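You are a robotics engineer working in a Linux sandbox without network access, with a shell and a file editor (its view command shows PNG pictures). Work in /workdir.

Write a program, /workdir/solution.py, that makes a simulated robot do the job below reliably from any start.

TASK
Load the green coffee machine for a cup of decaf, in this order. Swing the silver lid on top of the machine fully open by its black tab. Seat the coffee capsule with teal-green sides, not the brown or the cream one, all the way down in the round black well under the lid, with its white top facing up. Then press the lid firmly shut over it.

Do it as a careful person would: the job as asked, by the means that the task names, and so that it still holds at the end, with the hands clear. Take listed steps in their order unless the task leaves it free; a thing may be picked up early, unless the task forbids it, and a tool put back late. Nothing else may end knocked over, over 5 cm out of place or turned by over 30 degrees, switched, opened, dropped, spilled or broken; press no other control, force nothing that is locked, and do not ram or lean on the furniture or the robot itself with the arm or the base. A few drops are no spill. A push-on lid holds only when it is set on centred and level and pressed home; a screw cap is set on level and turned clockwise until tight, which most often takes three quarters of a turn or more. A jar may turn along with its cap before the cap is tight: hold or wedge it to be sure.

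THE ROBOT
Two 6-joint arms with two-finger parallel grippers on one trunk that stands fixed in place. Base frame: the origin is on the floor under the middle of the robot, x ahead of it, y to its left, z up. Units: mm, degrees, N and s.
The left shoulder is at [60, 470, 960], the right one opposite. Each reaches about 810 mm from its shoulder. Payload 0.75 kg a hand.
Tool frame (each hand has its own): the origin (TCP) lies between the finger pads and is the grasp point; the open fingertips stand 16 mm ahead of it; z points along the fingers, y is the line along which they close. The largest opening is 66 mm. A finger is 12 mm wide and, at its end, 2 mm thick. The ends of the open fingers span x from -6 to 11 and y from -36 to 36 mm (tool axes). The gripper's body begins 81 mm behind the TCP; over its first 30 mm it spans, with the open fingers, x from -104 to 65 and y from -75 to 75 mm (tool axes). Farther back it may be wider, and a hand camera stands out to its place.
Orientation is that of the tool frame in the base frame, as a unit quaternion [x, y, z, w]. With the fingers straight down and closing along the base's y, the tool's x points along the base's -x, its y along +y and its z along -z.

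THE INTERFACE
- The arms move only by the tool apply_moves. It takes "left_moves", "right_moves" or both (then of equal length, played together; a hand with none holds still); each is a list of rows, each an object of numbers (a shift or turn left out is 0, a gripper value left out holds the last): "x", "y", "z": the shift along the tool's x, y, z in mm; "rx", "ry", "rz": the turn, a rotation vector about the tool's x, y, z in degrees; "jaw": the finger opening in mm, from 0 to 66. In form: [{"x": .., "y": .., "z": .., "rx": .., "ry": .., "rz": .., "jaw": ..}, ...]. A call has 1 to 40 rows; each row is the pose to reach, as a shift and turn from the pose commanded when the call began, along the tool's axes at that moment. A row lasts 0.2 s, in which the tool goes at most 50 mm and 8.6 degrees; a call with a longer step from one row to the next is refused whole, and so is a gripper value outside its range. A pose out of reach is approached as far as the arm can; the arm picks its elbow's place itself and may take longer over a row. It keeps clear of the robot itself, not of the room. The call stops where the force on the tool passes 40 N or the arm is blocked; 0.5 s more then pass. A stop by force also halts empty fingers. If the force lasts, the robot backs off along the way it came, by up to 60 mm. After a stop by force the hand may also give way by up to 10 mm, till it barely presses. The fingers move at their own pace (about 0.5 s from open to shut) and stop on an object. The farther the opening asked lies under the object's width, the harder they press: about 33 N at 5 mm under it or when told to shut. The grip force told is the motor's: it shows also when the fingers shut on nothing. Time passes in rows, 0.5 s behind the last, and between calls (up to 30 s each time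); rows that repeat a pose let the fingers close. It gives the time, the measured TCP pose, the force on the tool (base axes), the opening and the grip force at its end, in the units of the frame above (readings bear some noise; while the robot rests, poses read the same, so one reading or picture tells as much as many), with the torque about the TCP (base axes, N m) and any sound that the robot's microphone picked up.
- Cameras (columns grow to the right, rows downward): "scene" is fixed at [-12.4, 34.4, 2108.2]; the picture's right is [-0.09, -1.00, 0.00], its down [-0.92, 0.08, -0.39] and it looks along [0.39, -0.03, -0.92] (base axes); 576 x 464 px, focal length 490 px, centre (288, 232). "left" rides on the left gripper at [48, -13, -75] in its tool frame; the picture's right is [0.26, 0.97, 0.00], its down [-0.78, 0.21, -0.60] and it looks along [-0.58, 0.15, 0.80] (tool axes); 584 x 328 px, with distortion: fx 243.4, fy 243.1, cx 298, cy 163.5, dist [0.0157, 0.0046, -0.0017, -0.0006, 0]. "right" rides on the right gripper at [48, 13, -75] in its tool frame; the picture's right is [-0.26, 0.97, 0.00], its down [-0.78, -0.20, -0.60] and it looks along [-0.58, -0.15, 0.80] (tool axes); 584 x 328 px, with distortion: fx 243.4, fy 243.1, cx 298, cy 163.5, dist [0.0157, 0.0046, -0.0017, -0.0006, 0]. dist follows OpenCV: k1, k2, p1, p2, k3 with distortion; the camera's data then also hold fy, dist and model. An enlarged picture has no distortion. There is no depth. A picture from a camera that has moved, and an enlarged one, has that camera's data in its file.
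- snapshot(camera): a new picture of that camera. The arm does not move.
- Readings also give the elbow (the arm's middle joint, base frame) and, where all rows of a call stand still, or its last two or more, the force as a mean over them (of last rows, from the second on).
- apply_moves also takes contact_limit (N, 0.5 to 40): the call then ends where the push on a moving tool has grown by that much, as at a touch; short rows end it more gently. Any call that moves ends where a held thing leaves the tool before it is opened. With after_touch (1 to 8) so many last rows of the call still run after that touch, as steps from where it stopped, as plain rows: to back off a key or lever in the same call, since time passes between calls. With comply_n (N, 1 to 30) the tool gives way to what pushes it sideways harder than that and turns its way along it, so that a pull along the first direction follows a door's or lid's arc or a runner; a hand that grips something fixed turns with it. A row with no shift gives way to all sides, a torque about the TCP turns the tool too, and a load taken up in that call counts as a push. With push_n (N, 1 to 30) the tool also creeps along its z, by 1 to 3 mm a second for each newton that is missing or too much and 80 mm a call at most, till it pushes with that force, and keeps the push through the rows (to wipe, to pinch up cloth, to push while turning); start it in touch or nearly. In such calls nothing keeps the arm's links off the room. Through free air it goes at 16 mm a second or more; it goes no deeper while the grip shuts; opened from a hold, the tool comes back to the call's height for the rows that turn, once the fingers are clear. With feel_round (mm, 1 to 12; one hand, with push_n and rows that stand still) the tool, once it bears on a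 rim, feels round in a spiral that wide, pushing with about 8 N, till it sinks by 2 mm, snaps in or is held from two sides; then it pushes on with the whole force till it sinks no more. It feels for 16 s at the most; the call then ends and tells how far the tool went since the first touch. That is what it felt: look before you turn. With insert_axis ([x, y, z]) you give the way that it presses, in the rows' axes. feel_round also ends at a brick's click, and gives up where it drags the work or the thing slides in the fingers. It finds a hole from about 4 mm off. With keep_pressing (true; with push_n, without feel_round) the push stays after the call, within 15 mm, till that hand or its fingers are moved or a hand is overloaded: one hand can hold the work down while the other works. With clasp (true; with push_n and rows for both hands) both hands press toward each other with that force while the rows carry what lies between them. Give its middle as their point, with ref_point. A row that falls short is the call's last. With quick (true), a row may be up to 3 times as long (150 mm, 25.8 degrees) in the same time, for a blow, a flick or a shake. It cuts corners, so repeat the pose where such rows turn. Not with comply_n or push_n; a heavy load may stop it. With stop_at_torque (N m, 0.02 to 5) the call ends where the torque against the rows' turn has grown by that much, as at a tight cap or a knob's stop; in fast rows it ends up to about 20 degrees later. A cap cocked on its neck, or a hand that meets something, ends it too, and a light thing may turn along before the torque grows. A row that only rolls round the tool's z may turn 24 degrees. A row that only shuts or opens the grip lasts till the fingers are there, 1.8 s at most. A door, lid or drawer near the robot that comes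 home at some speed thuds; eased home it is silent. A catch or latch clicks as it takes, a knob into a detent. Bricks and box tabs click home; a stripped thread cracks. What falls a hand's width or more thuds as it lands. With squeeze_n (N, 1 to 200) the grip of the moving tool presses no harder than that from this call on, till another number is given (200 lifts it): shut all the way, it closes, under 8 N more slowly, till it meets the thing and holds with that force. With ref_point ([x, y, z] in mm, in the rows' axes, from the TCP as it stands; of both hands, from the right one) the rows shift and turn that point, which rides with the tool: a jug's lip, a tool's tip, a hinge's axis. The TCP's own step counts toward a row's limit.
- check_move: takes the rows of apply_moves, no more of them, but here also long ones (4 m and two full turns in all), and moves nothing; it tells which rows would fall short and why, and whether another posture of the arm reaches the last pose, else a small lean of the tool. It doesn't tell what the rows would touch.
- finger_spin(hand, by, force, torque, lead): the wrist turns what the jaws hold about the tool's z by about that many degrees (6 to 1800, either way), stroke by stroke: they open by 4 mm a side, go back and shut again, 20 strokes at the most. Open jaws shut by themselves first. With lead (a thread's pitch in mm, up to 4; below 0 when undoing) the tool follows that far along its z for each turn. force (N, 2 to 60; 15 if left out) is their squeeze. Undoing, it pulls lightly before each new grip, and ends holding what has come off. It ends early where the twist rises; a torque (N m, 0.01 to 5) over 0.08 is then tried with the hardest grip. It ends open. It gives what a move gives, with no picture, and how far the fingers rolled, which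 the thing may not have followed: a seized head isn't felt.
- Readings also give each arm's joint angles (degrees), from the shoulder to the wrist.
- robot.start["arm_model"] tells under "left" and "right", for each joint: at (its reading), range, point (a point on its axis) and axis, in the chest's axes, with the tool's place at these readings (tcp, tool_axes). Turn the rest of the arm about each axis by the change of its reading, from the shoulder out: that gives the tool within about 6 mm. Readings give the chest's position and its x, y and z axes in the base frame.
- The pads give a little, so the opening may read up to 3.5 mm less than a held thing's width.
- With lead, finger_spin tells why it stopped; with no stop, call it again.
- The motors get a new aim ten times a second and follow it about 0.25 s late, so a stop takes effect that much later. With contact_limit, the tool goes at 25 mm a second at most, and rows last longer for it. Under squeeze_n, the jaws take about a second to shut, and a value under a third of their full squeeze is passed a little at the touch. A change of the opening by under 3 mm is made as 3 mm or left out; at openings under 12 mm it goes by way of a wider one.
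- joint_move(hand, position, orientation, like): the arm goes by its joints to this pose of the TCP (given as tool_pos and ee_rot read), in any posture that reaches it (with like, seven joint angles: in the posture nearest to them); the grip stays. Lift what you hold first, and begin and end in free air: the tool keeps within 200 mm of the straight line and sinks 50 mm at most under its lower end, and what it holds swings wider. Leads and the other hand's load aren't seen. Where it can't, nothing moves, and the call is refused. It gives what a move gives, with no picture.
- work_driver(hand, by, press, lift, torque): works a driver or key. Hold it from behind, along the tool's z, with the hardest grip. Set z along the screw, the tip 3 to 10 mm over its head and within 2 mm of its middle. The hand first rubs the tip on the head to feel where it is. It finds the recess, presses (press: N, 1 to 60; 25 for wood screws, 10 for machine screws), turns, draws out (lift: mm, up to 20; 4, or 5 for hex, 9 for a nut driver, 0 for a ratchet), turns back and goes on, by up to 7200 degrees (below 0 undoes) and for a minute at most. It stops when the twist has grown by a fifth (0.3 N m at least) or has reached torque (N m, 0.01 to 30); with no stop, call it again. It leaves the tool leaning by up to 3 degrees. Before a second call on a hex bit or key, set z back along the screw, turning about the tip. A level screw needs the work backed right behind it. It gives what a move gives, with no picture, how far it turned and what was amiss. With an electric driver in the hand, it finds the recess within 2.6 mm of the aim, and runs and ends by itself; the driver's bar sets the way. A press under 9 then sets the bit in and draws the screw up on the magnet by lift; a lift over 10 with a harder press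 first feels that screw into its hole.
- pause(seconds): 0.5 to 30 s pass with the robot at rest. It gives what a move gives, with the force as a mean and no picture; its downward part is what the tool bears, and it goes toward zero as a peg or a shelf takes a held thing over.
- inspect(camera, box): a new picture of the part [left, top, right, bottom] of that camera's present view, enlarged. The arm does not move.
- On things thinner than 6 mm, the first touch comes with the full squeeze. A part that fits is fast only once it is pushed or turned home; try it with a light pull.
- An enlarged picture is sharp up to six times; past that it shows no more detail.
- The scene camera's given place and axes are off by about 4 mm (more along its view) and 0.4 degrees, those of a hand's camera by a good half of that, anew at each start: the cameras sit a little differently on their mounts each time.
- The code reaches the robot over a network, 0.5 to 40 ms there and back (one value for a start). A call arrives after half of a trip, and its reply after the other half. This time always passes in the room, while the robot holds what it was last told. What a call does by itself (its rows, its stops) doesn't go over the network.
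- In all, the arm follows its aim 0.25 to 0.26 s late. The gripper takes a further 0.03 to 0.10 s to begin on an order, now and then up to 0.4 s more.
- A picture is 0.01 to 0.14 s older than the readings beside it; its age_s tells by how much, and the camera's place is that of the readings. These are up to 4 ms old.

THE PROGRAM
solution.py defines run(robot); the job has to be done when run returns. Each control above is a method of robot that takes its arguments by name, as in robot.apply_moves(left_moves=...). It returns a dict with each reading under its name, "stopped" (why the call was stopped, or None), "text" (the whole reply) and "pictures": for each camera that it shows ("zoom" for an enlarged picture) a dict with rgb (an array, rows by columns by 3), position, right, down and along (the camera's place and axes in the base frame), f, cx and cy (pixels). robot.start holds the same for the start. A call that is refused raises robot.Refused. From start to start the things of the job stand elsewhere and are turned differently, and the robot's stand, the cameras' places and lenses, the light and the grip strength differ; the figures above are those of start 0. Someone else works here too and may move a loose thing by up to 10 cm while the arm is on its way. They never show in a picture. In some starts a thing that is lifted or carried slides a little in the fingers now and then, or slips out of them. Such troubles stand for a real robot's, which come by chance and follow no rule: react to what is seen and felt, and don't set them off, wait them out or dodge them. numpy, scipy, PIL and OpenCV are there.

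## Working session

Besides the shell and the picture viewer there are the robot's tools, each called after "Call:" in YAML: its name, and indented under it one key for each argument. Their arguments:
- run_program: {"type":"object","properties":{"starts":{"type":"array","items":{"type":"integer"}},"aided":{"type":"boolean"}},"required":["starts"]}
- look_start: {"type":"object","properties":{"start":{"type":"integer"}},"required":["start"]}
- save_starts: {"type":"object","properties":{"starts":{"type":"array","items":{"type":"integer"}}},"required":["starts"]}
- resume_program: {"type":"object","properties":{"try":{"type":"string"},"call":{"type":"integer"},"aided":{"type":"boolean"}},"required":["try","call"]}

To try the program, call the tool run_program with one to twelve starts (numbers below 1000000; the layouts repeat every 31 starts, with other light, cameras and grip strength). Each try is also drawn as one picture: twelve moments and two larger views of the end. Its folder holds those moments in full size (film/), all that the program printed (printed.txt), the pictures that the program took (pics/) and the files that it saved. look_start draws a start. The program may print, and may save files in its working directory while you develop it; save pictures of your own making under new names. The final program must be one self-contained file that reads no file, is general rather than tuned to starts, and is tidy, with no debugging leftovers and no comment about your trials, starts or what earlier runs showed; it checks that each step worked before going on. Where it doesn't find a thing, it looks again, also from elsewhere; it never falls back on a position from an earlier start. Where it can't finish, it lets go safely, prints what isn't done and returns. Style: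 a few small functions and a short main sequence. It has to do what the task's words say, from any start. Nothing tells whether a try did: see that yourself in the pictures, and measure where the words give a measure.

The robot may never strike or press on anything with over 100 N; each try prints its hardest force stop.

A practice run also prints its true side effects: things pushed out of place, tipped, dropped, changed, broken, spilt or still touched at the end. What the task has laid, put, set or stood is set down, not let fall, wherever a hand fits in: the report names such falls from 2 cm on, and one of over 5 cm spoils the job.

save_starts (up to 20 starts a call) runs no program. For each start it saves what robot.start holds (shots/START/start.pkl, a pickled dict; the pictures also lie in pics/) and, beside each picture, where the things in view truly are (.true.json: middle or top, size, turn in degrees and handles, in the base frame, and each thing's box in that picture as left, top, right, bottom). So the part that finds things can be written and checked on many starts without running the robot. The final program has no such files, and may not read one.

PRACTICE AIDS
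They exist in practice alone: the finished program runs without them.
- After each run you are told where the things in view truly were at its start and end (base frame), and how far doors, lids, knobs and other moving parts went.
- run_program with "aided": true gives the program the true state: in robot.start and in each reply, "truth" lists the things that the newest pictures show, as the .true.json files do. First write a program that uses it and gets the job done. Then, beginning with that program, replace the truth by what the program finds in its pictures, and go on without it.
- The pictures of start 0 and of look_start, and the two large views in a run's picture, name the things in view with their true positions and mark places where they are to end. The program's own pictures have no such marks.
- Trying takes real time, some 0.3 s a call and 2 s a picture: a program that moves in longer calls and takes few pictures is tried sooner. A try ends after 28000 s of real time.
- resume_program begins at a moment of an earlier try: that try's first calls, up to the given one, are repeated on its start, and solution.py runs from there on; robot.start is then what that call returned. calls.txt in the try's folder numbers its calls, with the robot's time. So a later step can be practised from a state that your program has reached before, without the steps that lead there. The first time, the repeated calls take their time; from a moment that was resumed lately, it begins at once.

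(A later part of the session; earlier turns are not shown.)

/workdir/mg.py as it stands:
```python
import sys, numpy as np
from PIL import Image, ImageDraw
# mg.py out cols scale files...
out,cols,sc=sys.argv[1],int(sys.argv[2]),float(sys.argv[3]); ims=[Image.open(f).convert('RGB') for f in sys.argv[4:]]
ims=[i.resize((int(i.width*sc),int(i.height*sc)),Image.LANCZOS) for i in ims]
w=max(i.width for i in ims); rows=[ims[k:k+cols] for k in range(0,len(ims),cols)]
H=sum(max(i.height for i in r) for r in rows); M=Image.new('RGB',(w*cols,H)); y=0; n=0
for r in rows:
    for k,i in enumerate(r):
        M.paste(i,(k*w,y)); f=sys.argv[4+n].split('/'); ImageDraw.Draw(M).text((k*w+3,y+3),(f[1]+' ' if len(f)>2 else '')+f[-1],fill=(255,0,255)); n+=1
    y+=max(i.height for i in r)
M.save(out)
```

```bash
cd /workdir; awk -F'[][]' '$2>=76 && $2<=95' runs/014_start22/log.txt | cut -c1-175; for s in 4 5 6; do echo; grep -B4 "release left" runs/014_start$s/log.txt | grep -E "sight|check_hold" | cut -c1-175; done; F=($(ls runs/014_start22/pics/*zoom.png | awk -F/ '{n=substr($4,1,3)+0; if(n>=84&&n<=125) print}')); echo ${F[@]}; python3 mg.py v/a.png 3 0.85 ${F[@]:0:6}
```

```text
[78] sight left 0.88 shift [ 22.5   5.2 -11. ] twist [2.4 2.  0. ] | cap [335, -118, 948] t0 lid 100.0 W [440, 55, 1136]
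[80] pick left gap 33.1 in hand [12.4  0.7 13. ] axis [-0.81, -0.01, -0.59] est [ 333.  -122.8  968.2]
[82] check_hold 1.0 gap 33.1 in hand [11.3  0.4 13.1] axis [-0.81, -0.01, -0.58] est [ 303.4    3.4 1142.4] | cap [301, 13, 1150] t2 lid 100.0 W [440, 55, 1136]
[85] check_hold 0.97 gap 33.1 in hand [12.2 -0.4 10.2] axis [-0.78, -0.01, -0.62] est [ 383.9   45.5 1186.7] | cap [385, 56, 1194] t13 lid 100.0 W [440, 55, 1136]
[86] sight left 0.94 shift [ 15.4   8.5 -14.4] twist [0.7 2.5 3. ] | cap [385, 56, 1194] t13 lid 100.0 W [440, 55, 1136]
[88] check_hold 0.97 gap 33.1 in hand [11.5 -0.5 10.3] axis [-0.77, -0.02, -0.64] est [ 443.5   45.7 1189. ] | cap [443, 54, 1193] t13 lid 100.0 W [440, 55, 1136]
[89] sight left 0.94 shift [ 10.1   2.8 -12.9] twist [0.1 2.3 3.3] | cap [443, 53, 1193] t13 lid 100.0 W [440, 55, 1136]
[93]      go left [ 436.8   46.2 1173.3] [14.6, 6.9, 6.3] [1.37, 0.52]
[94] release left gap 35.7 in hand [11.5 -0.5 10.3] axis [-0.77, -0.02, -0.64] est [ 437.3   41.9 1156.9] | cap [443, 57, 1167] t41 lid 100.0 W [440, 55, 1136]

[81] sight left 0.95 shift [-3.3  0.9 -0.6] twist [-3.9  1.7  0.1] | cap [385, 57, 1195] t13 lid 100.0 W [439, 55, 1136]
[83] check_hold 1.0 gap 33.1 in hand [ 9.4 -0.1 11.3] axis [-0.8, -0.01, -0.6] est [ 438.4   53.3 1195.5] | cap [438, 53, 1195] t13 lid 100.0 W [439, 55, 1136]
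[84] sight left 0.91 shift [-8.  -3.9  1.9] twist [-4.8  0.3  0.7] | cap [438, 53, 1195] t13 lid 100.0 W [439, 55, 1136]

[87] check_hold 1.0 gap 33.3 in hand [ 6.5 -0.  12.9] axis [-0.81, -0.02, -0.59] est [ 383.4   45.9 1208. ] | cap [386, 56, 1195] t18 lid 100.0 W [440, 55, 1136]
[88] sight left 0.85 shift [-1.7 -4.1  4. ] twist [-2.2  1.5  0.2] | cap [386, 56, 1195] t18 lid 100.0 W [440, 55, 1136]
[90] check_hold 1.0 gap 33.3 in hand [ 6.6 -0.3 13.6] axis [-0.81, -0.01, -0.59] est [ 439.6   44.5 1204.8] | cap [440, 54, 1194] t17 lid 100.0 W [440, 55, 1136]
[91] sight left 0.89 shift [-7.2 -8.3  6.8] twist [-3.9 -1.7  1.3] | cap [440, 53, 1194] t17 lid 100.0 W [440, 55, 1136]

[80] check_hold 0.99 gap 33.2 in hand [11.  -1.9  9.8] axis [-0.81, -0.0, -0.59] est [ 376.2   56.2 1202. ] | cap [385, 56, 1191] t13 lid 100.0 W [440, 55, 1136]
[81] sight left 0.92 shift [-3.8  7.5 15.6] twist [ 2.  -2.2  1.8] | cap [386, 56, 1191] t13 lid 100.0 W [440, 55, 1136]
[83] check_hold 0.97 gap 33.2 in hand [ 9.7 -2.3 10. ] axis [-0.77, -0.0, -0.63] est [ 433.9   56.3 1207.9] | cap [441, 54, 1194] t13 lid 100.0 W [440, 55, 1136]
[84] sight left 0.89 shift [-8.7  3.8 17.2] twist [ 1.9 -1.9  1.2] | cap [441, 54, 1194] t13 lid 100.0 W [440, 55, 1136]
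runs/014_start22/pics/084_zoom.png runs/014_start22/pics/086_zoom.png runs/014_start22/pics/090_zoom.png runs/014_start22/pics/095_zoom.png runs/014_start22/pics/098_zoom.png runs/014_start22/pics/099_zoom.png runs/014_start22/pics/101_zoom.png runs/014_start22/pics/102_zoom.png runs/014_start22/pics/120_zoom.png runs/014_start22/pics/121_zoom.png runs/014_start22/pics/123_zoom.png runs/014_start22/pics/124_zoom.png runs/014_start22/pics/125_zoom.png
```

View /workdir/v/a.png

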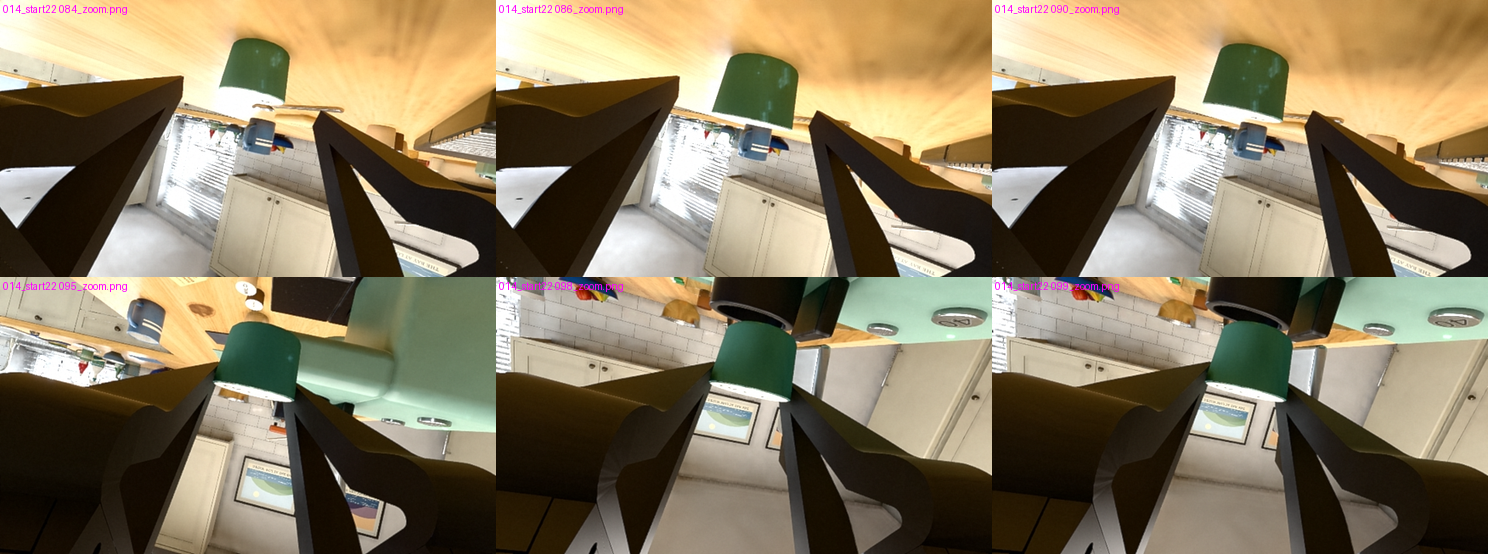

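```bash
cd /workdir && cat mk.sh && wc -l src/*.py && cat src/a_geom.py src/b_vision.py
```

```text
cd /workdir; cat src/a_geom.py src/b_vision.py src/c_arm.py src/d_find.py <(echo; echo) src/e_task.py > final.py
if [ "$1" = final ]; then cp final.py solution.py; else cat final.py src/x2.py $1 > solution.py; fi
  119 src/a_geom.py
  148 src/b_vision.py
  159 src/c_arm.py
   99 src/d_find.py
  309 src/e_task.py
   73 src/x1.py
   54 src/x2.py
    5 src/x3.py
  966 total
"""Load the coffee machine: swing its lid open, seat the decaf capsule, press the lid shut.

Things are found in the scene picture and measured again with the hand cameras, by fitting
the outlines of simple solids. The left hand works at the machine; the right hand brings the
capsule within its reach. Lengths are in mm, angles in degrees; a pose is (point, rotation).
"""
import contextlib
import itertools

import cv2
import numpy as np
from scipy.ndimage import map_coordinates
from scipy.spatial import ConvexHull
from scipy.spatial.transform import Rotation

X, Y, Z = np.eye(3)


class Unfinished(Exception):
    """A step could not be done."""


# ---------------------------------------------------------------- geometry

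def turn(vector):
    """The rotation by a rotation vector in degrees."""
    return cv2.Rodrigues(np.radians(np.asarray(vector, float)))[0]


def rotvec(R):
    return Rotation.from_matrix(R).as_rotvec(degrees=True)


def length(v):
    return np.linalg.norm(v, axis=-1)


def heading(v):
    return np.degrees(np.arctan2(v[1], v[0]))


def placed(pose, points):
    """Points given in the frame of a pose."""
    return np.asarray(points, float) @ pose[1].T + pose[0]


def within_frame(pose, other):
    """Another pose as it lies in the frame of a pose."""
    return (other[0] - pose[0]) @ pose[1], pose[1].T @ other[1]


def tool(tilt, yaw):
    """The hand leaning from straight down toward a heading, its fingers closing level."""
    return turn(yaw * Z) @ turn((180 - tilt) * Y)


def between(a, b, step, angle):
    """Poses on the straight way from a to b, without a itself."""
    w = rotvec(b[1] @ a[1].T)
    n = int(np.ceil(max(length(b[0] - a[0]) / step, length(w) / angle, 1e-6)))
    return [(a[0] + (b[0] - a[0]) * t, turn(w * t) @ a[1]) for t in np.arange(1, n + 1) / n]


# ---------------------------------------------------------------- shapes

CAPSULE_RADIUS, CAPSULE_FOOT, CAPSULE_HEIGHT = 18.0, 15.2, 24.8
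WELL_HEIGHT = 32.0
MACHINE_HEIGHT = 200.0
PIVOT = np.array([0.0, 41.0, 37.0])
LID_OPEN = 100.0


def block(x, y, z, radius):
    """Surface points of a box with rounded edges."""
    ways = np.array([w for w in itertools.product((-1, -0.4, 0.4, 1), repeat=3) if 1 in np.abs(w)])
    low, high = np.transpose([x, y, z])
    return np.where(ways > 0, high - radius, low + radius) + radius * ways / length(ways)[:, None]


def circle(radius, z, n=40):
    angles = np.linspace(0, 2 * np.pi, n, endpoint=False)
    return np.column_stack([radius * np.cos(angles), radius * np.sin(angles), np.full(n, z)])


def drum(radius, bottom, top):
    return np.vstack([circle(radius, bottom), circle(radius, top)])


def solid(colour, points):
    return colour, points, np.unique(ConvexHull(points).equations.round(6), axis=0)


def swung(points, angle):
    return (np.asarray(points, float) - PIVOT) @ turn(-angle * X).T + PIVOT


def machine_shape(lid):
    """The machine's top with the lid at an angle. The origin is the well's floor, +y leads to the hinge."""
    return [solid("black", swung(block((-20, 20), (-60, -33), (35, 41), 2), lid)),
            solid("silver", swung(block((-31.7, 31.7), (-33, 40), (33.3, 41.2), 1.5), lid)),
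            solid("black", drum(28, 0, WELL_HEIGHT)),
            solid("black", block((-24, 24), (37, 47), (-2, 31), 2)),
            solid("green", block((-70, 70), (-60, 175), (-42, 0), 11))]


MACHINE_BODY = [solid("green", block((-70, 70), (49, 175), (-188, 0), 11)),
                solid("black", block((-69, 184.5), (-71, 175), (-MACHINE_HEIGHT, -185), 2)),
                *(solid("white", drum(11, 3, 4) + (x, 115, 0)) for x in (-30, 30))]
CAPSULE_SHAPE = [solid("green", np.vstack([circle(CAPSULE_FOOT, 0), circle(CAPSULE_RADIUS, CAPSULE_HEIGHT)])),
                 solid("white", drum(CAPSULE_RADIUS - 0.4, CAPSULE_HEIGHT, CAPSULE_HEIGHT + 0.05))]
CAPSULE_POINTS = CAPSULE_SHAPE[0][1]


def finger_points(gap, side):
    """A finger in the tool frame, with a margin."""
    sections = ((20, (-7, 11), 5), (-33, (-28, 25), 28), (-55, (-34, 32), 31))
    return np.array([(x, side * (gap / 2 + y), z) for z, xs, wide in sections for x in xs for y in (-3, wide)])


# ---------------------------------------------------------------- fitting shapes to pictures

CUES = ("black", "white", "green")
BLACK, WHITE, GREEN = range(3)


class View:
    """A picture without distortion, with its camera and an image for each colour cue."""

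    def __init__(self, picture):
        self.rgb = picture["rgb"]
        self.eye = np.array(picture["position"], float)
        self.axes = np.column_stack([picture[k] for k in ("right", "down", "along")])
        self.f = np.array([picture["f"], picture.get("fy", picture["f"])])
        self.centre = np.array([picture["cx"], picture["cy"]])
        self.size = np.array(self.rgb.shape[1::-1])
        self.hidden = np.zeros(self.rgb.shape[:2], np.uint8)
        red, green, blue = cv2.split(cv2.GaussianBlur(self.rgb.astype(np.float32), (0, 0), 1.0))
        self.cues = [-np.sqrt((red + green + blue) / 3 + 2) / 6,
                     np.minimum(red, blue) / 120,
                     4 * (green - red) / (green + red + 40)]
        self.slopes = {}

    def depth(self, points):
        return (points - self.eye) @ self.axes[:, 2]

    def pixels(self, points):
        seen = (points - self.eye) @ self.axes
        return seen[..., :2] / seen[..., 2:] * self.f + self.centre

    def rays(self, pixels):
        flat = (np.asarray(pixels, float) - self.centre) / self.f
        return flat @ self.axes[:, :2].T + self.axes[:, 2]

    def at_height(self, pixels, z):
        ray = self.rays(pixels)
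        return self.eye + ray * (z - self.eye[2]) / ray[..., 2:]

    def hide(self, points):
        corners = self.pixels(points[self.depth(points) > 3]).clip(-2e4, 2e4).astype(np.int32)
        cv2.fillConvexPoly(self.hidden, cv2.convexHull(corners), 1)

    def box_round(self, points):
        """The part of the picture, of the picture's proportions, that shows these points."""
        px = self.pixels(points)
        low, high = px.min(0), px.max(0)
        span = self.size * np.clip(((high - low) / self.size).max(), 1 / 6, 1)
        corner = np.clip((low + high - span) / 2, 0, self.size - span)
        return [int(v) for v in (*corner, *(corner + span))]


def first_hit(shape, eye, rays):
    """For each ray, the number of the solid that it meets first, or -1."""
    reach = []
    for _, _, planes in shape:
        slope = rays @ planes[:, :3].T + 1e-12
        t = -(planes[:, :3] @ eye + planes[:, 3]) / slope
        enter, leave = np.where(slope < 0, t, 0).max(1), np.where(slope > 0, t, np.inf).min(1)
        reach.append(np.where(enter < leave, enter, np.inf))
    return np.where(np.isfinite(np.min(reach, 0)), np.argmin(reach, 0), -1)


def outline(view, shape, pose, spacing=4.0):
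    """Points on the visible outlines of a shape: their place, the way in the picture in which
    a cue falls off there, the number of that cue, and that of their solid."""
    p, R = pose
    parts = []
    for k, (_, points, _) in enumerate(shape):
        points = points @ R.T + p
        points = points[view.depth(points) > 10]
        if len(points) < 4:
            continue
        ring = points[ConvexHull(view.pixels(points)).vertices]
        ring = np.vstack([ring, ring[:1]])
        sides = np.diff(view.pixels(ring), axis=0)
        run = np.r_[0, np.cumsum(length(sides))]
        at = np.arange(0, run[-1], spacing)
        out = sides[np.searchsorted(run, at, "right") - 1] @ [[0, -1], [1, 0]]
        parts.append((np.transpose([np.interp(at, run, c) for c in ring.T]),
                      out / length(out)[:, None], np.full(len(at), k)))
    if not parts:
        return np.zeros((0, 3)), np.zeros((0, 2)), np.zeros(0, int), np.zeros(0, int)
    points, out, owner = map(np.concatenate, zip(*parts))
    px = view.pixels(points)
    keep = ((px > 3) & (px < view.size - 4)).all(1)
    keep[keep] = view.hidden[px[keep, 1].astype(int), px[keep, 0].astype(int)] == 0
    points, out, owner, px = points[keep], out[keep], owner[keep], px[keep]
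    inner, outer = (first_hit(shape, (view.eye - p) @ R, view.rays(px + s * out) @ R) for s in (-1.5, 1.5))
    cues = np.array([CUES.index(s[0]) if s[0] in CUES else len(CUES) for s in shape] + [len(CUES)])
    sign = np.sign(cues[outer] - cues[inner])
    keep = (inner == owner) & (sign != 0)
    return points[keep], (out * sign[:, None])[keep], np.minimum(cues[inner], cues[outer])[keep], owner[keep]


def find_edges(view, px, out, cue, reach):
    """How far along its normal the picture's edge lies from each point, and how clear it is."""
    steps = np.arange(-reach - 1.0, reach + 2)
    at = (px[:, None] + steps[:, None] * out[:, None] - 0.5).T[::-1]
    values = np.choose(cue, [map_coordinates(image, at, order=1, mode="nearest") for image in view.cues])
    fall, steps = values[:-2] - values[2:], steps[1:-1]
    merit = (np.minimum(fall, 0.25) + 0.2 * fall) * np.exp(-0.5 * (steps[:, None] / reach) ** 2)
    best, n = merit.argmax(0).clip(1, len(steps) - 2), np.arange(len(px))
    a, b, c = fall[best - 1, n], fall[best, n], fall[best + 1, n]
    finer = np.clip(0.5 * (a - c) / np.minimum(a - 2 * b + c, -1e-6), -1, 1)
    return steps[best] + finer, np.clip(b / 0.15, 0, 1) * (b > 0.04)


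def slide(view, shape, pose, reach, blur=3.0):
    """Slide a shape across the picture, by up to reach pixels, to where its outline suits best."""
    points, out, cue, _ = outline(view, shape, pose)
    if (reach, blur) not in view.slopes:
        slopes = [np.gradient(cv2.GaussianBlur(image, (0, 0), blur)) for image in view.cues]
        view.slopes[reach, blur] = np.pad(np.clip(slopes, -0.2 / blur, 0.2 / blur), [(0, 0)] * 2 + [(reach, reach)] * 2)
    score = np.zeros((2 * reach + 1,) * 2)
    for (u, v), normal, k in zip(view.pixels(points).astype(int), out, cue):
        down, right = view.slopes[reach, blur][k, :, v:v + 2 * reach + 1, u:u + 2 * reach + 1]
        score -= normal[0] * right + normal[1] * down
    shift = np.array(np.unravel_index(score.argmax(), score.shape)[::-1]) - reach
    return (pose[0] + view.axes[:, :2] @ (shift / view.f) * view.depth(pose[0]), pose[1]), score.max()


def agreement(view, shape, pose, part=None):
    """The share of a shape's outline, or of one solid's, that lies on edges of the picture."""
    points, out, cue, owner = outline(view, shape, pose)
    miss, clear = find_edges(view, view.pixels(points), out, cue, 4)
    good = ((clear > 0) & (np.abs(miss) < 2.5))[(owner == part) | (part is None)]
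    return good.sum() / max(len(good), 12)


def fit(view, shape, pose, doubt, reaches=(16, 12, 8, 6, 4, 4)):
    """Move a shape so that its outline lies on the picture's edges. doubt tells how far the
    given pose may be off, along and about x, y and z."""
    p, R = pose
    firm = 1 / np.square(doubt)
    for reach in reaches:
        points, out, cue, _ = outline(view, shape, (p, R))
        px = view.pixels(points)
        miss, clear = find_edges(view, px, out, cue, reach)
        motions = [*np.eye(3), *(np.radians(np.cross(axis, points - p)) for axis in np.eye(3))]
        J = np.transpose([((view.pixels(points + 0.01 * m) - px) * out).sum(1) * 100 for m in motions])
        back, step = np.r_[pose[0] - p, rotvec(pose[1] @ R.T)], np.zeros(6)
        for _ in range(5):
            weight = clear / 9 / (1 + (3 * (miss - J @ step) / reach) ** 2)
            step = np.linalg.solve(J.T * weight @ J + np.diag(firm), J.T @ (weight * miss) + firm * back)
        p, R = p + step[:3], turn(step[3:]) @ R
    return (p, R), agreement(view, shape, (p, R))
```

```bash
cd /workdir && cat src/c_arm.py src/d_find.py
```

```text
# ---------------------------------------------------------------- the arms

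OPEN = 66.0
PLAY = np.array([0.17, 1.05, 0.45, 0.17, 0.4, 0.15])


class Arm:
    """One arm. Its poses are true ones, as far as the hand camera has told how the readings
    are off; its commands lead the joints by the dead band of their friction."""

    JOINTS = [0, 1, 3, 4, 5, 6]

    def __init__(self, robot, side, rest):
        self.robot, self.side, self.rest = robot, side, rest
        model, chest = robot.start["arm_model"][side], np.array(robot.start["chest position"])
        self.zero, self.limits, self.axes, self.pivots = (
            np.array(model[k], float)[self.JOINTS] for k in ("at", "range", "axis", "point"))
        self.pivots += chest
        self.tip = np.array(model["tcp"]) + chest, Rotation.from_matrix(np.transpose(model["tool_axes"])).as_matrix()
        self.shift, self.twist = np.zeros(3), np.eye(3)
        self.play, self.slack = PLAY, np.zeros(6)
        self.trail, self.held = [], None
        self.note(robot.start)
        self.aim, self.aim_q = self.read, self.q
        camera = View(robot.start["pictures"][side])
        self.camera, self.mount = camera, ((camera.eye - self.read[0]) @ self.read[1], self.read[1].T @ camera.axes)

    def forward(self, q):
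        R, t, pivots, axes = np.eye(3), np.zeros(3), [], []
        for axis, pivot, angle in zip(self.axes, self.pivots, q - self.zero):
            pivots.append(R @ pivot + t)
            axes.append(R @ axis)
            joint = turn(axis * angle)
            t, R = t + R @ (pivot - joint @ pivot), R @ joint
        return (R @ self.tip[0] + t, R @ self.tip[1]), np.array(pivots), np.array(axes)

    def inverse(self, pose, q):
        """The joint angles near q that give a pose as read, and by how much they miss it."""
        for _ in range(60):
            (p, R), pivots, axes = self.forward(q)
            miss = np.r_[pose[0] - p, 3.5 * rotvec(pose[1] @ R.T)]
            if length(miss) < 0.02:
                break
            J = np.vstack([np.radians(np.cross(axes, p - pivots)).T, 3.5 * axes.T])
            step = np.linalg.solve(J.T @ J + 0.005 * np.eye(6), J.T @ miss)
            q = np.clip(q + step / max(1, np.abs(step).max() / 15), *self.limits.T)
        return q, length(miss)

    def stretch(self, pose):
        """The wrist's distance from the shoulder, as a share of the most that it can be."""
        shoulder, elbow, wrist = self.pivots[[1, 2, 4]]
        hand = length(self.tip[0] - wrist)
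        return length(pose[0] - hand * pose[1][:, 2] - shoulder) / (length(elbow - shoulder) + length(wrist - elbow))

    def can_follow(self, poses):
        """Whether the arm can go from its rest straight through these poses."""
        poses = [self.rest, *poses]
        q = self.inverse(self.rest, self.zero)[0]
        for pose in (pose for a, b in zip(poses, poses[1:]) for pose in between(a, b, 60, 15)):
            q, miss = self.inverse(pose, q)
            if miss > 1 or np.abs(q[:, None] - self.limits).min() < 6:
                return False
        return True

    def note(self, reply):
        self.read = np.array(reply[self.side + "_tool_pos"]), Rotation.from_quat(reply[self.side + "_ee_rot"]).as_matrix()
        self.q = self.inverse(self.read, np.array(reply[self.side + "_joint angles"])[self.JOINTS])[0]
        self.gap = reply[self.side + "_finger_gap"]

    @property
    def pose(self):
        return self.read[0] + self.shift, self.twist @ self.read[1]

    def send(self, aims, jaw=None, **options):
        """Command these poses in one call; tell whether it ran to its end."""
        p, R = self.aim
        rows = [dict(zip(("x", "y", "z", "rx", "ry", "rz"), map(float, [*(a - p) @ R, *rotvec(R.T @ b)])),
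                     **({} if jaw is None else {"jaw": float(jaw)})) for a, b in aims]
        reply = self.robot.apply_moves(**{self.side + "_moves": rows}, **options)
        self.note(reply)
        if reply["stopped"]:
            self.aim, self.aim_q, self.slack = self.read, self.q, np.zeros(6)
        else:
            self.aim = aims[-1]
            self.aim_q = self.inverse(self.aim, self.q)[0]
        if self.held and self.gap < 20:
            self.held = None
            raise Unfinished(f"the capsule has slipped out of the {self.side} hand")
        return not reply["stopped"]

    def follow(self, path, jaw=None):
        """Go along closely spaced poses in one call; tell whether it ran to its end."""
        q, slack, aims = self.q, self.slack, [self.aim]
        sag, before = self.aim_q - self.q - slack, (self.q, slack)
        for p, R in path:
            goal, miss = self.inverse((p - self.shift, self.twist.T @ R), q)
            if miss > 2:
                raise Unfinished(f"the {self.side} arm cannot reach {np.round(p)}")
            q, slack = goal, np.clip(slack + 15 * (goal - q), -self.play, self.play)
            aims += between(aims[-1], self.forward(np.clip(q + sag + slack, *self.limits.T))[0], 45, 8)
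        self.slack = slack
        if not all(self.send(aims[i:i + 40], jaw) for i in range(1, len(aims), 40)):
            return False
        crossed = (np.abs(q - before[0]) < 3) & (np.abs(slack - before[1]) > 1.9 * self.play)
        lag = crossed * np.clip(0.4 * (q - self.q) * np.sign(slack), -0.2 * self.play, 0.2 * self.play)
        self.play = np.clip(self.play + lag, 0.6 * PLAY, 1.5 * PLAY)
        self.slack = np.where(crossed, np.sign(slack) * self.play, slack)
        return True

    def go(self, p, R=None, within=12.0, jaw=None, step=25.0, tries=6):
        """Go straight to a pose and correct until the readings are there; tell whether they are.
        The corrections are kept small, so that a hand that is held up does not push hard."""
        goal, stops, misses = (p, self.pose[1] if R is None else R), 0, []
        while len(misses) < tries and sum(misses[1:]) < 20:
            if self.follow(between(self.pose, goal, step, 5), jaw):
                misses.append(length(self.pose[0] - p))
                if misses[-1] < within:
                    return True
            elif (stops := stops + 1) > 2:
                raise Unfinished(f"the {self.side} arm is held up on its way")
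        return False

    def via(self, p, R, **options):
        """Go to a pose in free air that is also to be passed on the way back."""
        self.trail.append((p, R))
        self.go(p, R, **options)

    def retire(self):
        """Go back to rest the way the arm came, first drawing the fingers out."""
        p, R = self.pose
        if self.trail and length(p - self.trail[-1][0]) > 20:
            self.go(p - 45 * R[:, 2] + 10 * Z, step=10)
        while self.trail:
            self.go(*self.trail.pop(), within=30)
        self.shift, self.twist = np.zeros(3), np.eye(3)
        if length(self.pose[0] - self.rest[0]) > 30:
            self.go(*self.rest, within=30, jaw=OPEN)

    def grip(self, jaw, **options):
        self.send([self.aim] * 3, jaw, **options)

    def look(self, points):
        """An enlarged picture of these points from the hand camera, with the fingers hidden."""
        p, R = self.pose
        self.camera.eye, self.camera.axes = p + R @ self.mount[0], R @ self.mount[1]
        reply = self.robot.inspect(camera=self.side, box=self.camera.box_round(points))
        view = View(reply["pictures"]["zoom"])
        view.eye, view.axes = p + self.twist @ (view.eye - self.read[0]), self.twist @ view.axes
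        for side in (-1, 1):
            view.hide(finger_points(self.gap, side) @ R.T + p)
        return view

    def correct(self, seen, true):
        """A thing whose pose is known was seen at another: put that down to the readings."""
        back = true[1] @ seen[1].T
        self.shift = true[0] + back @ (self.pose[0] - seen[0]) - self.read[0]
        self.twist = back @ self.twist


# ---------------------------------------------------------------- finding things

MACHINE_SPACE = block((-75, 185), (-75, 180), (-150, 45), 1)
LID_SPACE = block((-45, 45), (-85, 65), (-15, 55), 1)


def overview(robot):
    return View(robot.snapshot(camera="scene")["pictures"]["scene"])


def enlarged(robot, points):
    """An enlarged picture of these points from the scene camera."""
    box = View(robot.start["pictures"]["scene"]).box_round(points)
    return View(robot.inspect(camera="scene", box=box)["pictures"]["zoom"])


def patches(view, mask, z):
    """The patches of a mask, taken to lie at a height: the place, area and span of each."""
    for line in cv2.findContours(mask.astype(np.uint8), cv2.RETR_LIST, cv2.CHAIN_APPROX_NONE)[0]:
        if len(line) > 12 and cv2.contourArea(line, True) < 0:
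            flat = view.at_height(line[:, 0] + 0.5, z)[:, :2].astype(np.float32)
            middle, radius = cv2.minEnclosingCircle(flat)
            yield np.array([*middle, z]), cv2.contourArea(cv2.convexHull(flat)), 2 * radius


def find_machine(robot, lid, height=None):
    """Try the machine's shape at all headings on every large green patch; fit the best."""
    view, shape = overview(robot), machine_shape(lid) + MACHINE_BODY
    doubt = (40, 40, 0.1 if height else 50, 0.02, 0.02, 10)
    trials = [slide(view, shape, (spot - R @ (60 * Y), R), 24, 1.5)
              for z in ([height] if height else range(1020, 1250, 50))
              for spot, area, _ in patches(view, view.cues[GREEN] > 0.12, z) if area > 8000
              for R in (turn(yaw * Z) for yaw in range(0, 360, 10))]
    for (p, R), _ in sorted(trials, key=lambda trial: -trial[1])[:3]:
        pose, _ = fit(view, shape, (view.at_height(view.pixels(p), height or p[2]), R), doubt, (6, 5, 4, 3, 3))
        pose, share = fit(enlarged(robot, placed(pose, MACHINE_SPACE)), shape, pose, doubt, (8, 6, 4, 4))
        if share > 0.55:
            return pose
    raise Unfinished("the coffee machine is not to be seen")


def lid_angle(view, machine):
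    """The angle at which the outlines of the lid and its tab suit a picture best."""
    def merit(angle):
        points, out, cue, owner = outline(view, machine_shape(angle), machine)
        miss, clear = find_edges(view, view.pixels(points), out, cue, 8)
        return (clear * np.exp(-(miss / 4) ** 2))[owner < 2].sum()
    return max(np.arange(0, LID_OPEN + 3), key=merit)


def resting_poses(spot):
    """The ways in which the capsule can rest on a spot: upright, on its top, or on its side."""
    side = turn(np.degrees(np.arctan2(CAPSULE_HEIGHT, CAPSULE_RADIUS - CAPSULE_FOOT)) * Y)
    for R in (np.eye(3), turn(180 * X), *(turn(yaw * Z) @ side for yaw in range(0, 360, 30))):
        yield spot - underside(CAPSULE_POINTS @ R.T), R


def underside(points):
    """The point below the middle of these points, level with the lowest of them."""
    return np.array([*points[:, :2].mean(0), points[:, 2].min()])


def is_teal(view, pose):
    """Whether any green shows within the capsule's outline, be it only the rim of its top."""
    inside = np.zeros_like(view.hidden)
    cv2.fillConvexPoly(inside, cv2.convexHull(view.pixels(placed(pose, CAPSULE_POINTS)).astype(np.int32)), 1)
    values = view.cues[GREEN][cv2.dilate(inside, None) > 0]
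    return len(values) > 0 and np.percentile(values, 97) > min(0.3, np.median(values) + 0.13)


def examine(view, spot):
    """The pose of the teal capsule, if a picture shows it near a spot."""
    reach = int(20 * view.f[0] / view.depth(spot))
    trials = sorted((slide(view, CAPSULE_SHAPE, pose, reach) for pose in resting_poses(spot)), key=lambda trial: -trial[1])
    fits = [fit(view, CAPSULE_SHAPE, pose, (10, 10, 10, 1, 1, 15), (8, 6, 4, 4)) for pose, _ in trials[:3]]
    return next((pose for pose, share in fits if share > 0.8 and is_teal(view, pose)), None)


def capsule_spots(view, z):
    """Spots on a level where a white disc or a small dark green thing shows, the likeliest first."""
    white = cv2.morphologyEx(view.cues[WHITE], cv2.MORPH_TOPHAT, np.ones((27, 27), np.uint8))
    masks = white > 0.35, white > 0.2, view.cues[GREEN] > 0.1, view.cues[GREEN] > 0.55
    found = [patch for mask in masks for patch in patches(view, mask, z + 20) if 300 < patch[1] < 1500 and patch[2] < 52]
    spots = []
    for spot, _, _ in sorted(found, key=lambda patch: abs(np.log(patch[1] / 850)) + abs(np.log(patch[2] / 36))):
        if all(length((spot - other)[:2]) > 15 for other in spots):
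            spots.append(spot - 20 * Z)
    return spots


def bareness(view, machine):
    """A function that tells which share of some points on the counter has the bare counter's colour."""
    lab = cv2.cvtColor(cv2.blur(view.rgb, (2, 2)), cv2.COLOR_RGB2LAB) * np.array([0.3, 1, 1])

    def colours(points):
        u, v = np.clip(view.pixels(points), 0, view.size - 1).astype(int).T
        return lab[v, u]
    usual = np.median(colours(placed(machine, circle(100, -MACHINE_HEIGHT) - (30, 220, 0))), 0)
    return lambda points: np.mean(length(colours(points) - usual) < 14)
```

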